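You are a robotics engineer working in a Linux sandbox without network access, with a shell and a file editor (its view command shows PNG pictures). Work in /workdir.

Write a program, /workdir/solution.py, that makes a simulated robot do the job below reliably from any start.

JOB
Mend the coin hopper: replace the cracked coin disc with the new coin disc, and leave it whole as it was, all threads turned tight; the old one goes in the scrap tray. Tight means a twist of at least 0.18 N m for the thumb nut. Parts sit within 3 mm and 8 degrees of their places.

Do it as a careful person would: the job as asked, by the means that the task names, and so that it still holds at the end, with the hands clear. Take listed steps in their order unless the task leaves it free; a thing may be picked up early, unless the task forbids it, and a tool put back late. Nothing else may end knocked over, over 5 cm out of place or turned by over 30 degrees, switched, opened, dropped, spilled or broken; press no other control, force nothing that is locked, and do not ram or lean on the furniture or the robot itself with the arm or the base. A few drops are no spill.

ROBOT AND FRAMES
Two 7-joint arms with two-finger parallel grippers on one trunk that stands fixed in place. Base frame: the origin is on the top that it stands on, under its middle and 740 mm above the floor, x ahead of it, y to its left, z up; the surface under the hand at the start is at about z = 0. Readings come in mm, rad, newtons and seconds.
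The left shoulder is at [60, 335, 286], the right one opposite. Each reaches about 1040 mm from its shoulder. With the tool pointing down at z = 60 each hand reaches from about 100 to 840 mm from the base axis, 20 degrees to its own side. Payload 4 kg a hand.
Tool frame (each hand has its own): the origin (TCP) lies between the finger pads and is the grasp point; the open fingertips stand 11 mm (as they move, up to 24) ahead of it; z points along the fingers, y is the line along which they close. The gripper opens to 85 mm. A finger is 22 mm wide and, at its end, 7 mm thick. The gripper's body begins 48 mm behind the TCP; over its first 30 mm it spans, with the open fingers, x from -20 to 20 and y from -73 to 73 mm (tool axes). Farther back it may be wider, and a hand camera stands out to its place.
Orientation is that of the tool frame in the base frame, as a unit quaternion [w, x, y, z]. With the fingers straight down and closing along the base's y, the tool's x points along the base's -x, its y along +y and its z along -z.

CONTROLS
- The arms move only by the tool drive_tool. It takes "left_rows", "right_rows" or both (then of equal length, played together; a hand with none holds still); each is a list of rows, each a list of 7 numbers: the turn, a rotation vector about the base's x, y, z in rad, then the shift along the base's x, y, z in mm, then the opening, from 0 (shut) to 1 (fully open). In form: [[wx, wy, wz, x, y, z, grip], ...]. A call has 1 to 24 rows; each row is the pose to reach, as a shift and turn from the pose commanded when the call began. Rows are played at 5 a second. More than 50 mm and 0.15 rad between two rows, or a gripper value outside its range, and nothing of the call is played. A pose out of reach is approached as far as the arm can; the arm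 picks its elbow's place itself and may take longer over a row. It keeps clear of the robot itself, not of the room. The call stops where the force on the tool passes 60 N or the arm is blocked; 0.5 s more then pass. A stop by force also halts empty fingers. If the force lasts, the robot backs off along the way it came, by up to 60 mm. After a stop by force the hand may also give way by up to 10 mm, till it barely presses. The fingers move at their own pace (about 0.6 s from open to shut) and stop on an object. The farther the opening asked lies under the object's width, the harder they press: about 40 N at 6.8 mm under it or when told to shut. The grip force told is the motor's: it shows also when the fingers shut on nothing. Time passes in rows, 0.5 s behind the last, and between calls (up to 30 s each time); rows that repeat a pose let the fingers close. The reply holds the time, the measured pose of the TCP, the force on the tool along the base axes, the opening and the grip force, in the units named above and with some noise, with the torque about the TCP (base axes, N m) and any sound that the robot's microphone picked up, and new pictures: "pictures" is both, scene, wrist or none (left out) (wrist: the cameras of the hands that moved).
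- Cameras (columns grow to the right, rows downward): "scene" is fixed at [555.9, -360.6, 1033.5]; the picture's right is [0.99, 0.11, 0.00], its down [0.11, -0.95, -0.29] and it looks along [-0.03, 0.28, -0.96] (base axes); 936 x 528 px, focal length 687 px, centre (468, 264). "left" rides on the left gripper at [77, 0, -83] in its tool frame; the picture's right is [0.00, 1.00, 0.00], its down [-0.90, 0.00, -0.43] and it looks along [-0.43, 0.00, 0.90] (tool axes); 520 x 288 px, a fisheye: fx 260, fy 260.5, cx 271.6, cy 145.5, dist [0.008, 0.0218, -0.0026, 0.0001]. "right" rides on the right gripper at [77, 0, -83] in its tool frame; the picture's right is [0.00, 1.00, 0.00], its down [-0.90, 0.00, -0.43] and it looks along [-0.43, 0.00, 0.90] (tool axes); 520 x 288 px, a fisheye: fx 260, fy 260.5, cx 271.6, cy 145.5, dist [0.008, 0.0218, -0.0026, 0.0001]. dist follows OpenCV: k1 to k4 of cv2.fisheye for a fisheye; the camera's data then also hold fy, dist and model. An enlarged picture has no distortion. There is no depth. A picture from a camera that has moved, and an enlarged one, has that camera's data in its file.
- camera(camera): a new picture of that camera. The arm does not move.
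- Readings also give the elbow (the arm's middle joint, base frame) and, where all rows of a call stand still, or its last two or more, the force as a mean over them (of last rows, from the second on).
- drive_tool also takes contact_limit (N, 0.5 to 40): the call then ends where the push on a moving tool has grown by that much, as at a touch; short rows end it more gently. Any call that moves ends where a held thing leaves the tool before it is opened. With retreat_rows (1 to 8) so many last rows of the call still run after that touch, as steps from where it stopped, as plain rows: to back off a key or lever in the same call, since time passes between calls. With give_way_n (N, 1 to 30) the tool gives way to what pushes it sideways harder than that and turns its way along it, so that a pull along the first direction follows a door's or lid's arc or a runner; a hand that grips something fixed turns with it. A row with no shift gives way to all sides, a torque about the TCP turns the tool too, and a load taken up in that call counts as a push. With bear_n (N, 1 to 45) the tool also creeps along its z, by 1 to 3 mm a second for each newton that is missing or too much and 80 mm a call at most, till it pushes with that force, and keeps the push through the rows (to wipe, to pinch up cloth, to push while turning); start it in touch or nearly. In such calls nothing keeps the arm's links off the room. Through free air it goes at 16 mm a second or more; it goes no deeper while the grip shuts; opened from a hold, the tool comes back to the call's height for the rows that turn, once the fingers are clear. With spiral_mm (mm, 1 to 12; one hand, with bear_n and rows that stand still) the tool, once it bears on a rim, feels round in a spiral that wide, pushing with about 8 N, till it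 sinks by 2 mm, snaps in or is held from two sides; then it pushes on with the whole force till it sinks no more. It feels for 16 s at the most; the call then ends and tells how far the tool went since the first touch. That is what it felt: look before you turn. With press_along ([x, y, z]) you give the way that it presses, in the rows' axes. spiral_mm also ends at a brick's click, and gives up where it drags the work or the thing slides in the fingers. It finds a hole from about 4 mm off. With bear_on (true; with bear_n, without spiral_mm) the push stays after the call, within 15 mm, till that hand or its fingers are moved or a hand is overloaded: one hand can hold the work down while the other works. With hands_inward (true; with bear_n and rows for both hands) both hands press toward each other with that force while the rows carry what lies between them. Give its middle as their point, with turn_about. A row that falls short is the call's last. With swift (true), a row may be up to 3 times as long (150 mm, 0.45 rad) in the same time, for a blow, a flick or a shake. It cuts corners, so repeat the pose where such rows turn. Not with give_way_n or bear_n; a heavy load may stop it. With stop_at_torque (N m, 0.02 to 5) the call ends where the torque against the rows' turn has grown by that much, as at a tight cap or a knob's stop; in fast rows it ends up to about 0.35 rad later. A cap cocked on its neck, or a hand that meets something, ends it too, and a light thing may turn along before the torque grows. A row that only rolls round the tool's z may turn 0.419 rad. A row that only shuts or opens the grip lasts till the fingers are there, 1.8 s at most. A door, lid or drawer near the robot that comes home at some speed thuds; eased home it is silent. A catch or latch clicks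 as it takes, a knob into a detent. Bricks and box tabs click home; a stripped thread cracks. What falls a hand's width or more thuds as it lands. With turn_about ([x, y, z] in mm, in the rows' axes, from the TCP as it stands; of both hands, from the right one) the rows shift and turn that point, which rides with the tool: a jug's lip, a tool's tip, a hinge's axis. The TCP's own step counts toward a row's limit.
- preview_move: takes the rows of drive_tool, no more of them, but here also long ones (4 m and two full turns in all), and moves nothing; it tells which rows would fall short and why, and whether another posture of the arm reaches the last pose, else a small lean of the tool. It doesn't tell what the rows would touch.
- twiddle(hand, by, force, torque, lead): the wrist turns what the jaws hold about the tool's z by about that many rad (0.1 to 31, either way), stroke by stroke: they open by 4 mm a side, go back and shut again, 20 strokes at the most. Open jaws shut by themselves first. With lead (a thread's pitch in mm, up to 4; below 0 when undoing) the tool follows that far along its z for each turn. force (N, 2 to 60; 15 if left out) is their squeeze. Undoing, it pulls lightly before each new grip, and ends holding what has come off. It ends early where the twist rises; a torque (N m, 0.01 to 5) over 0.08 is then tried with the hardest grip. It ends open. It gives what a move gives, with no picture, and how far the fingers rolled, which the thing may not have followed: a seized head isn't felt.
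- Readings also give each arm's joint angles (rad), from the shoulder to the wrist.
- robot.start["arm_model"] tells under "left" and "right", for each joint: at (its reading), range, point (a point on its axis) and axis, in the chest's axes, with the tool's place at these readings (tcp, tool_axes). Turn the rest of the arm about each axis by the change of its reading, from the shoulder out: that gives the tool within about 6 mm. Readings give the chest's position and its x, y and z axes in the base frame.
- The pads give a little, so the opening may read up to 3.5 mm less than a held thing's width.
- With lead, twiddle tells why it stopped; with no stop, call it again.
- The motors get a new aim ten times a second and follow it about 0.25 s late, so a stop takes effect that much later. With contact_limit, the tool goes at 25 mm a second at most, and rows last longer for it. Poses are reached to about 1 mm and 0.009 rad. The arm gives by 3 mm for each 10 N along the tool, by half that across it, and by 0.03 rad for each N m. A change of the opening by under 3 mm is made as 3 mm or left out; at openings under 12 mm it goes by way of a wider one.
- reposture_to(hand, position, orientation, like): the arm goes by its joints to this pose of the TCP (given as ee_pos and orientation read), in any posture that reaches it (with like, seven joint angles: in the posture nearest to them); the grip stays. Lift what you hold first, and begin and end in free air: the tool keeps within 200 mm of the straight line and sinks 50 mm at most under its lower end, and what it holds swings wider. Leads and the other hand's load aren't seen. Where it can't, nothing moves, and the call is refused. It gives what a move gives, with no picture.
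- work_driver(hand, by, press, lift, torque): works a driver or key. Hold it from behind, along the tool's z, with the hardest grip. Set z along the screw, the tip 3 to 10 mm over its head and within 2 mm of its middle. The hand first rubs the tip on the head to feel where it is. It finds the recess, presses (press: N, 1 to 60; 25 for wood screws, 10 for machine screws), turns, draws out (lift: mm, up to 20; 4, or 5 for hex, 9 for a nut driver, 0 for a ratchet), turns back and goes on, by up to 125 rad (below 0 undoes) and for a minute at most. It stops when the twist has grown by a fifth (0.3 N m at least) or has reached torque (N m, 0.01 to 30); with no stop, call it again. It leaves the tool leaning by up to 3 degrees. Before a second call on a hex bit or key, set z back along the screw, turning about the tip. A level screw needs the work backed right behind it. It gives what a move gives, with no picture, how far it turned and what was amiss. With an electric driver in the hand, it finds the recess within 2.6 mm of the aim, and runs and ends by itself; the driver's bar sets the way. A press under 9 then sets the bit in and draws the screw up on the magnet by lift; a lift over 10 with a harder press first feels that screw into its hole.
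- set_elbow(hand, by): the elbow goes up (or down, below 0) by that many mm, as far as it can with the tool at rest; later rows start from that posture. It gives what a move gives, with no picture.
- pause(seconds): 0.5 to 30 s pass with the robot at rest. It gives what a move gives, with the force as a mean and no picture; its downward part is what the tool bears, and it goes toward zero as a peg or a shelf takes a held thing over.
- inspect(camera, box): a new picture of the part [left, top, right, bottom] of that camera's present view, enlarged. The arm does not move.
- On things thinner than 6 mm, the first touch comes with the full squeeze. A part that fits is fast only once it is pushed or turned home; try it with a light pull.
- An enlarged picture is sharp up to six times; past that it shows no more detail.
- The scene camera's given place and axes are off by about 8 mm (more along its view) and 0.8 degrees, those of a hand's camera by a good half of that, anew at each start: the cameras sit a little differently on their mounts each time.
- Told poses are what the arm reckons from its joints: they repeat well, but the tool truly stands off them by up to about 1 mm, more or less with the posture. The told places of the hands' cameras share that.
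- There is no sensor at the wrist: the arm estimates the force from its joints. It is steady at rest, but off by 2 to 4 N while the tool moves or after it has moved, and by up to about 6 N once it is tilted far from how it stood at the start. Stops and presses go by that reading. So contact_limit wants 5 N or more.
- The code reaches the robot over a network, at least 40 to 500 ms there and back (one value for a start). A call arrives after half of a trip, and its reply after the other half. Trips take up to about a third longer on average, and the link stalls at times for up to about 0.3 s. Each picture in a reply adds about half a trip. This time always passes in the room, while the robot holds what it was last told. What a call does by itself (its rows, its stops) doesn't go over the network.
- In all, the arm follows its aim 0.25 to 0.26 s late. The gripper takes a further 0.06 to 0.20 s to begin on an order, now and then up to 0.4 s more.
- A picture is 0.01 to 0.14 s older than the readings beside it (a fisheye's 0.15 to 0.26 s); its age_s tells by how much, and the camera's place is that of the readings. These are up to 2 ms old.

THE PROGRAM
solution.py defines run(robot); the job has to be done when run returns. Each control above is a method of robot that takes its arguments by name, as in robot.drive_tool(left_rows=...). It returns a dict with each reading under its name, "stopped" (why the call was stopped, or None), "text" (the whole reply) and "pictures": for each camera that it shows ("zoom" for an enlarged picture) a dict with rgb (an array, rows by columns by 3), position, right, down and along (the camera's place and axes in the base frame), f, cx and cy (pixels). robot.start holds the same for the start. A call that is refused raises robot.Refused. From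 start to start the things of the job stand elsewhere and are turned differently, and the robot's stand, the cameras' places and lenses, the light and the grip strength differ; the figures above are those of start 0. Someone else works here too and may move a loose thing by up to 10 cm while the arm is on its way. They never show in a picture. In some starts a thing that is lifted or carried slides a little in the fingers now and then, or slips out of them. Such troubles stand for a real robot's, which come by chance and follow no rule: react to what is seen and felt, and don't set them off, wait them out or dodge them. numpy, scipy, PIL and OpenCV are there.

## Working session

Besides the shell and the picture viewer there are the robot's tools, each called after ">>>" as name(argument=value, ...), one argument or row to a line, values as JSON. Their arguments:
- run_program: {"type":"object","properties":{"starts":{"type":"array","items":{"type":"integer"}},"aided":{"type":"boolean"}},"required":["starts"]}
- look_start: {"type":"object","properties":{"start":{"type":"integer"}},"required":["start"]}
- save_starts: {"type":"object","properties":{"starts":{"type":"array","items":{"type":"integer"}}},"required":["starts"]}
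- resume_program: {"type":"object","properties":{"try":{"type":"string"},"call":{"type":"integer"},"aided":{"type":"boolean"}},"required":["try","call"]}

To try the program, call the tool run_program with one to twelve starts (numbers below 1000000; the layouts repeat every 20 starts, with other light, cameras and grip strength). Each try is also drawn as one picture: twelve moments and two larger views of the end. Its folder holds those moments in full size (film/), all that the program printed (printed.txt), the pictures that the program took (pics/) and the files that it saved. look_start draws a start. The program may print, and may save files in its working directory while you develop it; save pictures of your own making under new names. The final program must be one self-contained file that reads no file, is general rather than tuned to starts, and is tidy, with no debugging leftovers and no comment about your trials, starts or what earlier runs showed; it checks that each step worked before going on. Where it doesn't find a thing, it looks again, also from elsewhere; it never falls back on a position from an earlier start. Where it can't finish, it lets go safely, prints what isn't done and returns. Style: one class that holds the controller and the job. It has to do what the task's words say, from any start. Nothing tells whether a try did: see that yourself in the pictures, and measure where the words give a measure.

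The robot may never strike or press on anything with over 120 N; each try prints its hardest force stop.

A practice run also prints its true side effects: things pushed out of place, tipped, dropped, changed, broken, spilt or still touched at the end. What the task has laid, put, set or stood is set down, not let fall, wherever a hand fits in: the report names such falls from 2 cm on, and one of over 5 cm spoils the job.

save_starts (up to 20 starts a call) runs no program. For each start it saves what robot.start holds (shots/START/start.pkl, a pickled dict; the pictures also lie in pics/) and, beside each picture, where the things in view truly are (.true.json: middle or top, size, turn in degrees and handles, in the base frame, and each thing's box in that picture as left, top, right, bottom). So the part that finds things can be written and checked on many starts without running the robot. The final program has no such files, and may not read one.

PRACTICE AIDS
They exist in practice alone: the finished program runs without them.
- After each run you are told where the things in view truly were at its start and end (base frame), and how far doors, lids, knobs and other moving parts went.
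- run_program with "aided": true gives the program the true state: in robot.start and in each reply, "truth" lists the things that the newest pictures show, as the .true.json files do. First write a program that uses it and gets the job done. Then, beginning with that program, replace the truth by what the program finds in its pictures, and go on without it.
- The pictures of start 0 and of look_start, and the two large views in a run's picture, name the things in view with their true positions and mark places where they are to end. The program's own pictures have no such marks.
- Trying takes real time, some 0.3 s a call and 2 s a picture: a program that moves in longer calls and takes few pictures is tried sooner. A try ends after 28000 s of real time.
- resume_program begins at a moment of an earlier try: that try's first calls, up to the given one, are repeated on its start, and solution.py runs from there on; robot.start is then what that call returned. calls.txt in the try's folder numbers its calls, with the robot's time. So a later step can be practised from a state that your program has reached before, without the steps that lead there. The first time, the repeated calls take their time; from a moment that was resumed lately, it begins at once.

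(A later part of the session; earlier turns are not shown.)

```bash
cd /workdir && wc -l src/*.py && cat src/00_head.py && cat src/50_job.py
```

```text
   42 src/00_head.py
   94 src/10_geometry.py
  174 src/20_shapes.py
  209 src/30_vision.py
  156 src/40_arm.py
  932 src/50_job.py
 1607 total
"""Mend the coin hopper: replace its cracked coin disc and put it together again.

Things are found by fitting models of their edges to pictures. One arm does all work on the
hopper, after calibrating its hand camera there; the other is parked, and helps only with a disc
or tray that the first can't reach. Lengths are in mm, angles in rad and poses are 4x4 matrices.

A step that goes amiss raises InterruptedError and is tried again once the hand is free and every
part is accounted for. RuntimeError ends the job.
"""
import math
from types import SimpleNamespace as Record

import cv2
import numpy as np
from numpy.linalg import inv, norm
from scipy.optimize import least_squares
from scipy.spatial.transform import Rotation

TURN = 2 * math.pi
UP = np.array([0.0, 0.0, 1.0])
ORIGIN = np.eye(4)

# The hopper's x runs through both studs, its y towards the leaflet and the wall behind it.
STUD = 88
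SEAT = {"disc": 46, "stirrer": 65, "cap": 80, "bowl": 54, "nut": 58}
PIN_TOP, STUD_TOP, TRAY_FLOOR = 92, 70, 4
PITCH, THREAD_TURNS, TIGHT = 1.0, 6, 0.18
BENCH = np.array([[-630, -380], [630, 450]])
PAGE_LEAN = math.radians(60)

# The arms.
SHOULDER = {"left": (60, 335, 286), "right": (60, -335, 286)}
UPPER_ARM, FOREARM, HAND = 421, 314, 310
FINGERTIP, FULL_OPENING = 24, 85
DOWN = np.diag([1.0, -1.0, -1.0, 1.0])
HOVER, PARKED = 45, 400
TILTS = np.radians([0, 12, -12, 22, -22, 31, -31, 40, -40])

# How far a fit may shift and turn a thing: lying level, anyhow, or seen with a rough camera.
LYING = (4, 4, 0.001, 1e-5, 1e-5, 0.1)
LOOSE = (4, 4, 4, 0.02, 0.02, 0.1)
ROUGH = (4, 4, 15, 0.02, 0.02, 0.1)


class HopperRepair:
    """Holds the controller, what is known of the bench, and the steps of the job."""

    def __init__(self, robot):
        self.robot = robot
        self.things = make_things()
        self.trunk = trunk_solids()
        self.cameras = {name: Record(lens=make_view(picture), correction=ORIGIN)
                        for name, picture in robot.start["pictures"].items()}
        self.arms = {name: Record(name=name, shoulder=np.array(place, float), held=None, hold=None,
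                                  opening=FULL_OPENING, calibrated=False)
                     for name, place in SHOULDER.items()}
        self.read(robot.start)
        for arm in self.arms.values():
            arm.mount, arm.aim = inv(arm.pose) @ self.cameras[arm.name].lens.told, arm.pose
        self.main = None
        self.snapped = False

    # ------------------------------------------------------------ the job

    def run(self):
        things = self.things
        nuts = (things.first_nut, things.second_nut)
        steps = [("find the hopper", self.survey), ("calibrate the hand camera", self.prepare),
                 ("find the new disc and the tray", self.find_spares)]
        steps += [(f"take off the {part.name}", self.take_off, part)
                  for part in (*nuts, things.bowl, things.cap, things.stirrer)]
        steps += [("lay the cracked disc in the scrap tray", self.scrap_old_disc)]
        steps += [(f"fit the {part.name}", self.put_on, part)
                  for part in (things.new, things.stirrer, things.cap, things.bowl, *nuts)]
        steps += [("clear the hands", self.withdraw)]
        for index, (title, step, *arguments) in enumerate(steps):
            try:
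                self.attempt(title, step, arguments)
            except RuntimeError as trouble:
                self.let_go()
                print(f"Stopped: {trouble}. Not done:", "; ".join(s[0] for s in steps[index:]))
                return
        print("The hopper is mended.")

    def attempt(self, title, step, arguments):
        for number in range(7):
            try:
                if number:
                    self.recover()
                step(*arguments)
                print(f"Done: {title}.")
                return
            except (InterruptedError, self.robot.Refused) as trouble:
                print(f"Trouble: {trouble}.")
        raise RuntimeError(f"too many tries to {title}")

    def survey(self):
        """Find the hopper and the leaflet, which also tells on which side the wall is."""
        hopper, leaflet = self.things.hopper, self.things.leaflet
        for roll in (None, 2.4, 0.8, -0.8, -2.4):
            for arm in self.arms.values() if roll else ():
                self.draw_in(arm, roll)
            views = {camera: self.picture(camera) for camera in ("scene", *self.arms)}
            for camera, view in views.items():
                if hopper.pose is None:
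                    self.spot(hopper, camera, view, grid(600, 3) + (400, 0, 0))
            if hopper.pose is not None and self.spot_leaflet(views):
                if carry(inv(hopper.pose), leaflet.pose[:3, 3])[1] < 0:
                    hopper.pose = hopper.pose @ frame(yaw=TURN / 2)
                self.note_seats()
                return
        raise RuntimeError("the hopper or its leaflet can't be found")

    def note_seats(self):
        things = self.things
        offsets = {things.first_nut.name: STUD, things.second_nut.name: -STUD}
        for part in self.parts():
            part.seat = things.hopper.pose @ frame((offsets.get(part.name, 0), 0, SEAT[part.kind]))
            if part is not things.new:
                part.pose, part.seated = part.seat, True

    def prepare(self):
        """Choose the arm for the hopper, and set the cameras right by what it measures there."""
        things = self.things
        if self.main is None:
            view = self.picture("scene")
            for thing in (things.new, things.tray):
                self.spot(thing, "scene", view, self.bench_places(thing))
            self.main = min(self.arms.values(), key=self.unfitness)
        before = things.hopper.pose
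        self.park(self.other(self.main))
        self.calibrate(self.main, things.hopper)
        self.note_seats()
        if things.hopper.seen_by == "scene":
            slip, scene = things.hopper.pose @ inv(before), self.cameras["scene"]
            scene.correction = inv(scene.lens.told) @ slip @ scene.lens.told @ scene.correction
            for thing in (things.leaflet, things.new, things.tray):
                if thing.seen_by == "scene":
                    thing.pose = slip @ thing.pose

    def unfitness(self, arm):
        """How badly an arm is placed for the whole job."""
        things = self.things
        cost = sum(self.stroke_plan(arm, nut)[1] for nut in (things.first_nut, things.second_nut))
        for thing, penalty in ((things.new, 8), (things.tray, 4)):
            if thing.pose is not None:
                poses = upright_poses(arm, [thing.pose[:3, 3] + 80 * UP], np.arange(-2.4, 2.5, 0.8))
                cost += min(penalty, self.costs(arm, poses).min())
        return cost

    def find_spares(self):
        for thing in (self.things.new, self.things.tray):
            if thing.pose is None:
                self.find(thing)

    def take_off(self, part):
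        if part.seated:
            if part.kind == "nut":
                self.unscrew(part)
            else:
                self.take(part, [self.main])
            self.set_aside(self.main, self.main)

    def scrap_old_disc(self):
        old, tray = self.things.old, self.things.tray
        for _ in range(4):
            if self.lies_in_tray(old):
                return
            arms = [self.main] if old.seated else self.arms.values()
            arm = self.take(old, arms, TILTS, self.tray_places())
            if arm is None and not old.seated:
                raise RuntimeError("the scrap tray is out of reach")
            if arm is None:
                self.set_aside(self.take(old, [self.main]), self.other(self.main))
                continue
            self.bring_over(arm, self.tray_places(), 45)
            before = tray.pose
            if not self.measure(tray, arm.name, 30):
                self.set_aside(arm, arm)
                self.find(tray)
                continue
            if gap(before, tray.pose) > 12:
                self.bring_over(arm, self.tray_places(), 45)
            self.set_down(arm, self.best_place(arm, self.tray_places()))
        if not self.lies_in_tray(old):
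            raise InterruptedError("the cracked disc isn't in the tray")

    def tray_places(self):
        return [self.things.tray.pose @ frame(shift + TRAY_FLOOR * UP, yaw)
                for shift in grid(8, 8) for yaw in np.arange(18) * TURN / 18]

    def lies_in_tray(self, part):
        place = carry(inv(self.things.tray.pose), part.pose[:3, 3])
        return not part.seated and np.abs(place[:2]).max() < 25

    def put_on(self, part):
        seats = [part.seat @ frame(yaw=k * TURN / 4) for k in range(4 if part.kind == "disc" else 1)]
        if not part.fitted:
            self.fetch(part, [] if part.kind == "nut" else seats)
            if part.kind == "nut":
                self.start_nut(part)
            else:
                self.slide_on(part, seats)
            part.seated = part.fitted = True
        if part.kind == "nut":
            self.tighten(part)
        self.check_seated(part)

    def fetch(self, part, seats):
        """Get a part upright into the main hand; from an awkward place it is first brought near."""
        for _ in range(3):
            if self.take(part, [self.main], (0,), seats):
                return
            fetcher = self.take(part, self.arms.values(), TILTS)
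            if fetcher is None:
                break
            self.set_aside(fetcher, self.main)
        raise RuntimeError(f"the {part.name} is out of reach")

    def withdraw(self):
        self.travel(self.main, self.vantage(self.main, self.things.hopper.pose[:3, 3], 260))

    # ------------------------------------------------------------ fitting parts

    def slide_on(self, part, seats):
        """Lower a held part over the spindle or the studs till it sits."""
        arm = self.main
        entry = self.entry_height(part)
        seat = self.bring_over(arm, seats, entry + 12)
        self.check_hold(arm, 0.2)
        self.snapped = False
        self.enter(arm, seat, entry)
        self.release(arm)
        part.seated = True
        if part.kind == "cap" and not self.snapped:
            self.snap_home(arm, part)

    def entry_height(self, part):
        """How far over its seat a part is free of what it sits on."""
        top = {"nut": STUD_TOP, "bowl": SEAT["cap"] + 19}.get(part.kind, PIN_TOP)
        return top - SEAT[part.kind]

    def enter(self, arm, seat, entry):
        """Lower the held part onto its seat; where it hangs up, feel round for the way in."""
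        goal = seat @ inv(arm.hold)
        first_touch = STUD_TOP - SEAT["bowl"] if arm.held.kind == "bowl" else entry
        if first_touch < entry:
            self.settle(arm, raised(goal, entry + 4), 1)
        self.settle(arm, raised(goal, first_touch + 3), 0.35)
        slack = 3.5 if arm.held.kind == "cap" else 2
        self.lower(arm, raised(goal, -3), 7)
        for force in (10, 16):
            if (arm.pose - goal)[2, 3] > slack:
                self.play(arm, [arm.aim] * 2, bear_n=force, spiral_mm=4, press_along=[0, 0, -1])
        if (arm.pose - goal)[2, 3] > slack:
            raise InterruptedError(f"the {arm.held.name} doesn't go down onto its seat")

    def snap_home(self, arm, cap):
        """Press the cap home with shut fingertips, as that can take more than a grip holds."""
        touch = arm.aim.copy()
        touch[:3, 3] = cap.seat[:3, 3] + (cap.shape.height + FINGERTIP) * UP
        self.set_jaws(arm, 0)
        self.slide(arm, raised(touch, 10), rest=1)
        self.lower(arm, raised(touch, -4), 7)
        for force in (20, 32, 45):
            if not self.snapped:
                self.play(arm, [arm.aim] * 5, bear_n=force)
        self.slide(arm, raised(touch, HOVER - 16), 15)
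        self.set_jaws(arm, cap.opening)
        if not self.snapped:
            raise InterruptedError("the cap doesn't snap home")

    def check_seated(self, part):
        arm = self.main
        if gap(arm.pose, part.seat) > 170:
            self.travel(arm, self.vantage(arm, part.seat[:3, 3], 110))
        part.pose = part.seat
        if not self.measure(part, arm.name, 3, LOOSE):
            part.lost, part.seated, part.fitted = True, False, False
            raise InterruptedError(f"the {part.name} isn't seen on its seat")
        miss = (part.pose - part.seat)[:3, 3]
        if norm(miss[:2]) > 2.2 or miss[2] > 2 or lean_of(part.pose) > 0.07:
            part.fitted = part.kind == "nut"
            raise InterruptedError(f"the {part.name} doesn't sit right")

    # ------------------------------------------------------------ the thumb nuts

    def stroke_plan(self, arm, nut):
        """How far the hand may roll either way on a nut, and the cost; rolling swings the elbow."""
        plans = []
        for half in (1.6, 1.0, 0.6):
            poses = upright_poses(arm, [nut.seat[:3, 3] + 36 * UP], np.linspace(-half, half, 13))
            swing = 0.25 + 0.55 * half
            cost = self.costs(arm, poses, nut.opening, (-swing, swing), skip=self.assembly()).max()
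            plans.append((half, cost + 3 / half))
        return min(plans, key=lambda plan: plan[1])

    def grip_on_stud(self, nut, roll):
        return upright_poses(self.main, [nut.pose[:3, 3] + (nut.tips + FINGERTIP) * UP], [roll])[0]

    def stroke(self, arm, nut, angle, opening, sink=None):
        """Set the jaws, then roll them about the nut's axis, along the thread's lead."""
        arm.opening = opening
        axis = frame(nut.seat[:3, 3])
        rise = PITCH * angle / TURN if sink is None else -sink
        off_axis = norm((arm.aim - axis)[:2, 3])
        count = math.ceil(abs(angle) / np.clip(1.2 / (off_axis + 0.1), 0.148, 0.4))
        return self.play(arm, [axis @ frame(rise * share * UP, angle * share) @ inv(axis) @ arm.aim
                               for share in (0, *np.arange(1, count + 1) / count, 1)])

    def swing_back(self, arm, nut, roll):
        """Let go of a nut on its stud and roll the open hand round it."""
        arm.opening = nut.opening
        now = self.coordinates(arm)[3]
        rolls = np.linspace(now, roll, math.ceil(abs(roll - now) / 0.4) + 1)
        self.play(arm, [arm.aim] + [self.grip_on_stud(nut, each) for each in (*rolls, roll)])
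        self.trim(arm)

    def holds_fast(self, arm):
        """Pull lightly at what the hand grips."""
        start, aim = arm.pose, arm.aim
        self.slide(arm, raised(aim, 6), 2.5, contact_limit=9)
        fast = (arm.pose - start)[2, 3] < 2.5
        if fast:
            self.slide(arm, aim)
        return fast

    def reach_for_nut(self, nut):
        """Bring the open fingers round a nut on its stud, with the hand midway in its roll."""
        arm = self.main
< truncated lines 339-701 >
...ngs.leaflet, self.things.leaflet.shape
        sides = [turned_copies(shape, self.things.hopper.pose @ frame(yaw=yaw) @ frame((0, 170, 0)), 0.4)
                 for yaw in (0, TURN / 2)]
        fits = [(fit(view, shape, pose, ROUGH, 7), camera) for camera, view in views.items()
                for poses in sides for pose in search(view, shape, poses, grid(200, 5), 5)]
        best, camera = max(fits, key=lambda entry: entry[0].share ** 2 * entry[0].shown)
        if best.share > 0.55 and best.shown > 0.3:
            leaflet.pose, leaflet.seen_by = grounded(views[camera], shape, best.pose), camera
        return leaflet.pose is not None

    def bench_places(self, thing):
        """Where on the bench a thing could lie, beside all that is known to be there."""
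        places = self.on_bench(grid(750, 3), 0)
        others = [thing, *self.assembly()[1:]]
        return places[distance(self.solids(others), places + 8 * UP) > 6]

    def on_bench(self, offsets, margin):
        within = ((offsets[:, :2] > BENCH[0] + margin) & (offsets[:, :2] < BENCH[1] - margin)).all(1)
        return carry(self.things.hopper.pose, offsets[within])

    def find(self, thing):
        """Search the bench for a thing: from where the hand is, from the scene, then from above."""
        arm, hopper = self.main, self.things.hopper
        places = self.bench_places(thing)
        posts = self.on_bench(grid(500, 220), 120)
        last = (hopper.pose if thing.pose is None else thing.pose)[:3, 3] * (1, 1, 0)
        posts = [None, last, *posts[np.argsort(norm(posts - last, axis=1))]]
        for number, post in enumerate(posts):
            if post is not None:
                pose = self.vantage(arm, post, 240)
                if pose is None:
                    continue
                self.make_way(arm, pose)
                self.travel(arm, pose, FULL_OPENING)
            for camera in (arm.name, "scene") if number < 4 else (arm.name,):
                if self.spot(thing, camera, self.picture(camera), places):
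                    return
        raise RuntimeError(f"the {thing.name} can't be found")

    def vantage(self, arm, point, height, rolls=np.arange(-2.4, 2.5, 0.8), aside=0):
        """A pose from which the hand camera has a good view of a point, if there is one."""
        points = [point + offset + UP * height * share
                  for offset in grid(200, 40) for share in (1, 0.8, 1.25)]
        poses = upright_poses(arm, points, rolls)
        seen = np.array([carry(inv(pose), point) for pose in poses])
        ahead, across = ((seen[:, :2] - (77, 0)) / (seen[:, 2:] + 83)).T
        costs = ((ahead + 0.3) / 0.22) ** 2 + ((across - aside) / 0.2) ** 2 \
            + 8 * np.abs(seen[:, 2] / height - 1) + self.costs(arm, poses, FULL_OPENING)
        costs[(ahead > -0.08) | (ahead < -0.95) | (np.abs(across) > 0.85)] = np.inf
        return poses[costs.argmin()] if np.isfinite(costs.min()) else None

    def calibrate(self, arm, thing):
        """Find how the hand camera truly sits, from views of one thing with the hand rolled round."""
        camera, sightings = self.cameras[arm.name], []
        way = -1 if self.coordinates(arm)[3] < 0 else 1
        views = ((2.2, 1.0, 0.15), (0.75, 0.65, -0.15), (-0.75, 1.0, -0.15), (-2.2, 0.65, 0.15))
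        for roll, share, aside in views:
            pose = self.vantage(arm, thing.pose[:3, 3] + UP * thing.shape.height * 0.7, 170 * share,
                                way * roll + np.array([0, -0.35, 0.35]), aside)
            if pose is None:
                continue
            self.make_way(arm, pose)
            self.travel(arm, pose, FULL_OPENING)
            view, found = self.sight(thing, arm.name, thing.pose, 16 if sightings else 50, LOOSE)
            if found:
                sightings.append((view.told, inv(view.pose) @ found.pose))
                camera.correction, thing.pose, misfit = solve_hand_eye(sightings, thing.pose, thing.shape)
        if len(sightings) < 2 or misfit > 6:
            raise InterruptedError(f"the views of the {thing.name} are too few or don't agree")
        arm.calibrated = True

    # ------------------------------------------------------------ keeping clear

    def parts(self):
        return [thing for thing in vars(self.things).values() if thing.width]

    def assembly(self):
        return [self.things.hopper] + [part for part in self.parts() if part.seated]

    def other(self, arm):
        return self.arms["left" if arm.name == "right" else "right"]

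    def solids(self, skip=()):
        """All that stands on the bench, but for what is skipped or held."""
        skip = [thing.name for thing in (*skip, *(arm.held for arm in self.arms.values())) if thing]
        solids = self.trunk + [placed(solid, thing.pose) for thing in vars(self.things).values()
                               if thing.pose is not None and not thing.lost and thing.name not in skip
                               for solid in thing.bulk]
        if self.things.leaflet.pose is not None:
            wall = BENCH[1, 1]
            solids.append(block(self.things.hopper.pose, (-1500, wall, 0), (1500, wall + 500, 1000)))
        return solids

    def arm_solids(self, arm):
        wrist = carry(arm.pose, (0, 0, -HAND))
        return [rod(arm.shoulder, arm.elbow, 52), rod(arm.elbow, wrist, 52)] \
            + [block(arm.pose, ball[:3], ball[:3], ball[3]) for ball in hand_balls(arm.width)]

    def clearance(self, arm, poses, solids, opening, swings=(-0.5, 0.5), load=()):
        """The room round each ball of arm, hand and load; fingers and load need less of it."""
        middles, radii = body_balls(arm, poses, opening, swings, load)
        room = distance(solids, middles) - radii
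        return np.where(radii > 20, np.minimum(room, middles[..., 2] - radii + 10), 1.6 * room)

    def costs(self, arm, poses, opening=36, swings=(-0.5, 0.5), skip=()):
        """How awkward poses are: cramped, near the end of the reach or far rolled."""
        reach = reach_left(arm, poses)
        costs = np.full(len(poses), np.inf)
        if (reach > 0).any():
            poses = poses[reach > 0]
            room = self.clearance(arm, poses, self.solids(skip), opening, swings).min(1)
            rolls = coordinates_of(arm, poses)[:, 3]
            costs[reach > 0] = np.where(room > 2, (np.maximum(0, 45 - room) / 9) ** 2, np.inf) \
                + (np.maximum(0, 45 - reach[reach > 0]) / 18) ** 2 + (rolls / 2) ** 2
        return costs

    def make_way(self, arm, pose):
        """Have the other arm keep away from a pose that this one is to take."""
        other = self.other(arm)
        room = self.clearance(arm, np.array([pose, raised(pose, 100)]), self.arm_solids(other), 60)
        if other.pose[2, 3] < 350 or room.min() < 50:
            self.park(other, pose)

    def park(self, arm, *busy):
        """Lift an arm out of the way of the other's work on the hopper and at other poses."""
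        other, things = self.other(arm), self.things
        places = [thing.pose[:3, 3] * (1, 1, 0) + 150 * UP
                  for thing in (things.first_nut, things.second_nut, things.new, things.tray)
                  if thing.pose is not None]
        work = np.array([*upright_poses(other, places, [0]), *busy])
        work = body_balls(other, work, 60, (-0.9, 0.9))[0].reshape(-1, 3)
        roll = np.clip(self.coordinates(arm)[3], -2.6, 2.6)
        poses = poses_at(arm, np.array([(bearing, radius, PARKED, roll, 0, 0)
                                        for bearing in np.arange(-1.5, 1.55, 0.1)
                                        for radius in (240, 290, 360)]))
        middles = body_balls(arm, poses, arm.opening, (0,))[0]
        apart = norm(middles[:, :, None] - work, axis=-1).min((1, 2))
        costs = self.costs(arm, poses, arm.opening, (-0.15, 0.15)) \
            + (np.maximum(0, 300 - apart) / 40) ** 2 \
            + norm(poses[:, :3, 3] - arm.pose[:3, 3], axis=1) / 200
        self.raise_elbow(arm, 25)
        for pose in poses[costs.argsort()][:np.isfinite(costs).sum()]:
            if self.route(arm, pose, arm.width)[0]:
                self.travel(arm, pose)
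                return self.raise_elbow(arm, 25)
        raise InterruptedError(f"the {arm.name} arm can't make way")

    def draw_in(self, arm, roll):
        """Lift a hand and draw it in towards its shoulder, which is safe on an unknown bench."""
        now = self.coordinates(arm)
        high = np.array([now[0], min(now[1], 540), PARKED, *now[3:]])
        self.follow(arm, leg_poses(arm, now, high))
        self.follow(arm, leg_poses(arm, high, np.array([now[0], 320, PARKED, roll, 0, 0])), rest=2)

    # ------------------------------------------------------------ moving

    def coordinates(self, arm):
        """The hand's present coordinates; the last joint tells how far round it has rolled."""
        now = coordinates_of(arm, arm.pose[None])[0]
        joint = arm.joints[6] * (1 if arm.name == "right" else -1)
        now[3] = joint + wrap(now[3] - joint)
        return now

    def travel(self, arm, goal, opening=None):
        """Go to a pose through free air; the jaws open only on the last leg of the way."""
        opening = arm.opening if opening is None else opening
        legs, most_roll = self.route(arm, goal, max(arm.width, opening))
        if legs is None:
            raise InterruptedError("there is no clear way for the arm")
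        arm.opening = min(opening, arm.opening)
        for leg in legs[:-1]:
            self.follow(arm, leg, most_roll)
        arm.opening = opening
        self.follow(arm, legs[-1], most_roll, rest=2)

    def route(self, arm, goal, opening):
        """The legs of the lowest way that has room enough, and how far the hand may roll at once."""
        solids = self.solids() + self.arm_solids(self.other(arm))
        load = carry(arm.hold, outline(arm.held)) if arm.held else ()

        def room(poses, swing):
            return np.c_[self.clearance(arm, poses, solids, opening, (-swing, swing), load),
                         20 * reach_left(arm, poses) + 30].min(0)

        ends = np.array([arm.pose, goal])
        needed, wanted = np.minimum(2, room(ends, 0.1) - 5), np.minimum(25, room(ends, 0.5) - 2)
        best, least_lack = (None, None), np.inf
        for corners in ways(self.coordinates(arm), coordinates_of(arm, goal[None])[0]):
            legs = [leg_poses(arm, *pair) for pair in zip(corners, corners[1:])
                    if np.abs(np.subtract(*pair) * (400, 1, 1, 100, 100, 100)).max() > 0.3]
            poses = np.vstack([[arm.pose], *legs, [goal]])
            poses = np.vstack([poses, (poses[1:] + poses[:-1]) / 2])
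            lack = (wanted - room(poses, 0.5)).max()
            if lack < least_lack - 3 and (room(poses, 0.1) > needed).all():
                best = legs or [[goal]], 1.4 if (room(poses, 1.1) > wanted).all() else 0.55
                least_lack = lack
            if least_lack < 0:
                break
        return best

    def follow(self, arm, poses, most_roll=0.55, rest=0):
        """Pass through poses, raising the elbow again wherever rolling the hand has swung it."""
        batch = []
        for number, pose in enumerate(poses, 1):
            batch.append(pose)
            rolled = wrap(coordinates_of(arm, pose[None])[0, 3] - self.coordinates(arm)[3])
            if number == len(poses) or len(batch) == 20 or abs(rolled) > most_roll:
                self.play(arm, batch + [pose] * rest * (number == len(poses)))
                self.raise_elbow(arm)
                self.trim(arm)
                batch = []

    def raise_elbow(self, arm, slack=60):
        """Bring the elbow back to the top of its circle, where it has swung aside."""
        for _ in range(3):
            angle, radius = elbow_swing(arm)
            if abs(angle) * radius > slack:
                self.read(self.robot.set_elbow(hand=arm.name, by=300))

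    def slide(self, arm, goal, step=42, rest=0, **options):
        """Go straight to a pose."""
        count = math.ceil(max(gap(arm.aim, goal) / step, norm(turn_between(arm.aim, goal)) / 0.13))
        count = min(max(count, 1), 24 - rest)
        poses = between(arm.aim, goal, np.arange(1, count + 1) / count)
        return self.play(arm, poses + [goal] * rest, **options)

    def lower(self, arm, goal, limit):
        """Go down to a pose by feel; tells whether something has held the hand up."""
        stopped = self.slide(arm, goal, 4, contact_limit=limit)["stopped"]
        if not stopped and (arm.pose - goal)[2, 3] < 1.8:
            return False
        self.ease(arm)
        return True

    def ease(self, arm):
        """Take the push off a hand that is held up."""
        if (arm.pose - arm.aim)[2, 3] > 1:
            self.play(arm, [raised(arm.aim, (arm.pose - arm.aim)[2, 3] - 0.3)])

    def settle(self, arm, goal, tolerance):
        """Go to a pose close by, and correct what the arm falls short."""
        for _ in range(4):
            if gap(arm.pose, goal) > tolerance or norm(turn_between(arm.pose, goal)) > 0.015:
                self.slide(arm, goal, 12, rest=1)
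                self.trim(arm)

    def trim(self, arm):
        """In free air, count a part of what the hand is off its aim as lasting."""
        arm.aim = between(arm.aim, arm.pose, [0.4])[0]

    def set_jaws(self, arm, opening):
        arm.opening = opening
        self.play(arm, [arm.aim])

    def play(self, arm, poses, **options):
        """Pass through poses, and notice a lost part or a stop that wasn't asked for."""
        rows = [[*turn_between(arm.aim, pose), *(pose - arm.aim)[:3, 3], arm.opening / FULL_OPENING]
                for pose in poses]
        reply = self.read(self.robot.drive_tool(**{f"{arm.name}_rows": np.array(rows).tolist()},
                                                **options))
        self.snapped |= "snap" in str(reply.get("heard"))
        short = "out of reach" in reply["text"]
        arm.aim = arm.pose if reply["stopped"] or short or "bear_n" in options else poses[-1]
        part = arm.held
        if part is not None and arm.width < max(2, part.width - 8):
            arm.held, part.pose, part.seated, part.lost = None, arm.pose @ arm.hold, False, True
            raise InterruptedError(f"the {part.name} slipped out of the fingers")
        if short or reply["stopped"] and not options:
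            raise InterruptedError(reply["stopped"] or f"the {arm.name} arm falls short")
        return reply

    def read(self, reply):
        for name, arm in self.arms.items():
            w, x, y, z = reply[f"{name}_orientation"]
            arm.pose = motion([*reply[f"{name}_ee_pos"], *Rotation.from_quat([x, y, z, w]).as_rotvec()])
            arm.width, arm.torque = reply[f"{name}_grip_width"], reply[f"{name}_torque"]
            arm.joints, arm.elbow = reply[f"{name}_joint angles"], np.array(reply[f"{name}_elbow"])
        return reply


def run(robot):
    HopperRepair(robot).run()
```

```bash
cd /workdir && cat src/40_arm.py
```

```text
# ---------------------------------------------------------------- the arm's build
# A hand's coordinates are the bearing and distance of the TCP from the shoulder, its height, the
# roll of the tool (zero with the hand camera outward) and the tool's lean about its x and y.

def poses_at(arm, coordinates):
    bearing, radius, height, roll = coordinates[:, :4].T
    poses = np.tile(ORIGIN, (len(coordinates), 1, 1))
    poses[:, :3, :3] = (Rotation.from_rotvec(np.outer(bearing + roll, UP))
                        * Rotation.from_rotvec(np.c_[coordinates[:, 4:], 0 * roll])).as_matrix()
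    poses[:, :3, 3] = np.c_[arm.shoulder[0] + radius * np.cos(bearing),
                            arm.shoulder[1] + radius * np.sin(bearing), height]
    return poses @ DOWN


def coordinates_of(arm, poses):
    out = poses[:, :3, 3] - arm.shoulder
    bearing = np.arctan2(out[:, 1], out[:, 0])
    axes = poses @ DOWN
    yaw = np.arctan2(axes[:, 1, 0] - axes[:, 0, 1], axes[:, 0, 0] + axes[:, 1, 1])
    lean = (Rotation.from_rotvec(np.outer(-yaw, UP))
            * Rotation.from_matrix(axes[:, :3, :3])).as_rotvec()
    return np.c_[bearing, np.hypot(out[:, 0], out[:, 1]), poses[:, 2, 3], wrap(yaw - bearing),
                 lean[:, :2]]


def upright_poses(arm, points, rolls):
    """Poses with the fingers straight down: every point at every roll."""
    coordinates = coordinates_of(arm, np.array([frame(point) @ DOWN for point in points]))
    coordinates = np.repeat(coordinates, len(rolls), axis=0)
    coordinates[:, 3] = np.tile(rolls, len(points))
    return poses_at(arm, coordinates)


def elbow_circle(arm, poses):
    """The wrist, and the circle on which the elbow may lie: its middle, upward and side radius."""
    wrist = poses[:, :3, 3] - HAND * poses[:, :3, 2]
    span = np.clip(norm(wrist - arm.shoulder, axis=1, keepdims=True), 150, UPPER_ARM + FOREARM - 1)
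    axis = unit(wrist - arm.shoulder)
    along = (UPPER_ARM ** 2 - FOREARM ** 2 + span ** 2) / (2 * span)
    upward = unit(UP - axis * axis[:, 2:]) * np.sqrt(UPPER_ARM ** 2 - along ** 2)
    return wrist, arm.shoulder + axis * along, upward, np.cross(axis, upward)


def elbow_swing(arm):
    """By what angle the elbow has swung from the top of its circle, and the circle's radius."""
    _, middle, upward, sideways = elbow_circle(arm, arm.pose[None])
    out = arm.elbow - middle[0]
    return math.atan2(out @ sideways[0], out @ upward[0]), norm(upward)


def reach_left(arm, poses):
    """How far poses lie within the reach of the arm with its elbow up; joint angles count as mm.

    At work the elbow has to stay ahead of the shoulder: going round that winds its joints up.
    """
    wrist, middle, upward, _ = elbow_circle(arm, poses)
    span, upper_arm = norm(wrist - arm.shoulder, axis=1), middle + upward - arm.shoulder
    forearm, tool = unit(wrist - middle - upward), poses[:, :3, 2]
    hinge = unit(np.cross(forearm, tool))
    bend = np.arccos(np.clip((forearm * tool).sum(1), -1, 1))
    twist = (hinge * unit(np.cross(upper_arm, forearm))).sum(1)
    roll = np.arccos(np.clip(-(hinge * poses[:, :3, 1]).sum(1), -1, 1))
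    heading = unit((wrist - arm.shoulder)[:, :2])
    bearing = np.abs(np.arctan2(heading[:, 1], heading[:, 0]))
    ahead = np.where(poses[:, 2, 3] < PARKED - 10, (upper_arm[:, :2] * heading).sum(1), np.inf)
    return np.min([span - 252, 730 - span, ahead - 20, 200 * (2.0 - bend), 200 * (bend - 0.2),
                   200 * (twist - 0.3), np.maximum(100 * (2.95 - roll), -1), 200 * (2.4 - bearing)],
                  axis=0)


def hand_balls(opening):
    """Balls that fill the hand, as rows of a middle in the tool's axes and a radius."""
    half, tip = opening / 2, fingertip(opening)
    sides = [(0, half + 3, tip - 9, 9), (0, half + 7, tip - 27, 12), (0, half + 17, tip - 47, 18),
             (0, 50, -58, 25), (55, 24, -152, 28)]
    middle = [(86, 0, -96, 23), (60, 0, -118, 18), (-38, 0, -110, 26), (0, 0, -85, 42)] \
        + [(0, 0, z, 47) for z in (-130, -190, -250, -310)]
    return np.vstack([np.repeat(sides, 2, axis=0) * np.tile([[1, 1, 1, 1], [1, -1, 1, 1]], (5, 1)),
                      middle])


def fingertip(opening):
    return np.interp(opening, [36, 60, FULL_OPENING], [FINGERTIP, 20, 11])


def body_balls(arm, poses, opening, swings, load=()):
    """Balls that fill the hand, what it carries and the arm, with the elbow swung sideways."""
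    local = np.vstack([hand_balls(opening), *[np.r_[point, 0] for point in load]])
    middles = [local[:, :3] @ poses[:, :3, :3].transpose(0, 2, 1) + poses[:, None, :3, 3]]
    wrist, middle, upward, sideways = elbow_circle(arm, poses)
    for swing in swings:
        elbow = middle + upward * math.cos(swing) + sideways * math.sin(swing)
        middles += [(elbow + (end - elbow) * share)[:, None]
                    for end, shares in ((wrist, (0, 0.25, 0.5, 0.75)), (arm.shoulder, (0.2, 0.4)))
                    for share in shares]
    return np.concatenate(middles, axis=1), np.r_[local[:, 3], [48] * 6 * len(swings)]


def finger_blocks(tool, width):
    """The fingers, as they cover things from the hand camera."""
    half, tip = width / 2, fingertip(width)
    return [block(side, low, high) for side in (tool, tool @ frame(yaw=TURN / 2))
            for low, high in (((-11.5, half, tip - 38), (11.5, half + 8, tip + 0.5)),
                              ((-14, half + 3, -60), (14, half + 30, tip - 9)))]


def trunk_solids():
    """The camera mast between the arms, and the columns that the arms stand on."""
    return [drum(ORIGIN, 50, 0, 55), block(ORIGIN, (-115, -28, 50), (73, 28, 112)),
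            rod((-20, 0, 110), (-200, 0, 930), 20), rod((-170, -90, 930), (-170, 90, 930), 70)] \
        + [rod((x, y, 0), (x, y, z), 50) for x, y, z in SHOULDER.values()]


def between(start, end, shares):
    """Poses on the straight way from one pose to another."""
    shift, turn = (end - start)[:3, 3], turn_between(start, end)
    turned = [motion([0, 0, 0, *turn * share]) @ start for share in shares]
    for pose, share in zip(turned, shares):
        pose[:3, 3] = start[:3, 3] + shift * share
    return turned


def leg_poses(arm, start, end):
    """Poses at a row's spacing on the way between two sets of hand coordinates."""
    change = np.abs(end - start)
    length = math.hypot(change[0] * max(start[1], end[1]), *change[1:3])
    turn = abs((end - start)[[0, 3]].sum()) + norm(change[4:])
    count = math.ceil(max(length / 42, turn / 0.13, change[3] / 0.2))
    return poses_at(arm, np.linspace(start, end, max(count, 1) + 1)[1:])


def lifted(place, height):
    """Hand coordinates lifted to a height, and drawn in or out to stay within reach there."""
    if height < place[2] + 3:
        return place
    wrist = height + HAND - SHOULDER["left"][2]
    nearest = 35 + math.sqrt(max(FOREARM ** 2 - (UPPER_ARM - wrist) ** 2, 0))
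    farthest = math.sqrt(722 ** 2 - wrist ** 2) + HAND * math.sin(norm(place[4:]))
    return np.r_[place[0], np.clip(place[1], nearest, farthest), height, place[3:]]


def ways(start, end):
    """Ways between two sets of hand coordinates, as their corners: straight, then ever higher."""
    yield [start, end]
    low, high = sorted((start[2], end[2]))
    levels = np.array([110, 140, 165, 200, 250, 320, 380])
    for height in (high, *levels[levels > high], *levels[(levels > low) & (levels < high)][::-1]):
        first, last = lifted(start, height), lifted(end, height)
        yield [start, first, last, end]
        for detour in (-70, 70, -150, 150):
            yield [start, first, (first + last) / 2 + (0, detour, 0, 0, 0, 0), last, end]
        for across, outward, _ in grid(25, 25) if height in (165, 250) else ():
            clear = start + (across / start[1], outward, 0, -across / start[1], 0, 0)
            yield [start, clear, lifted(clear, height), last, end]
```

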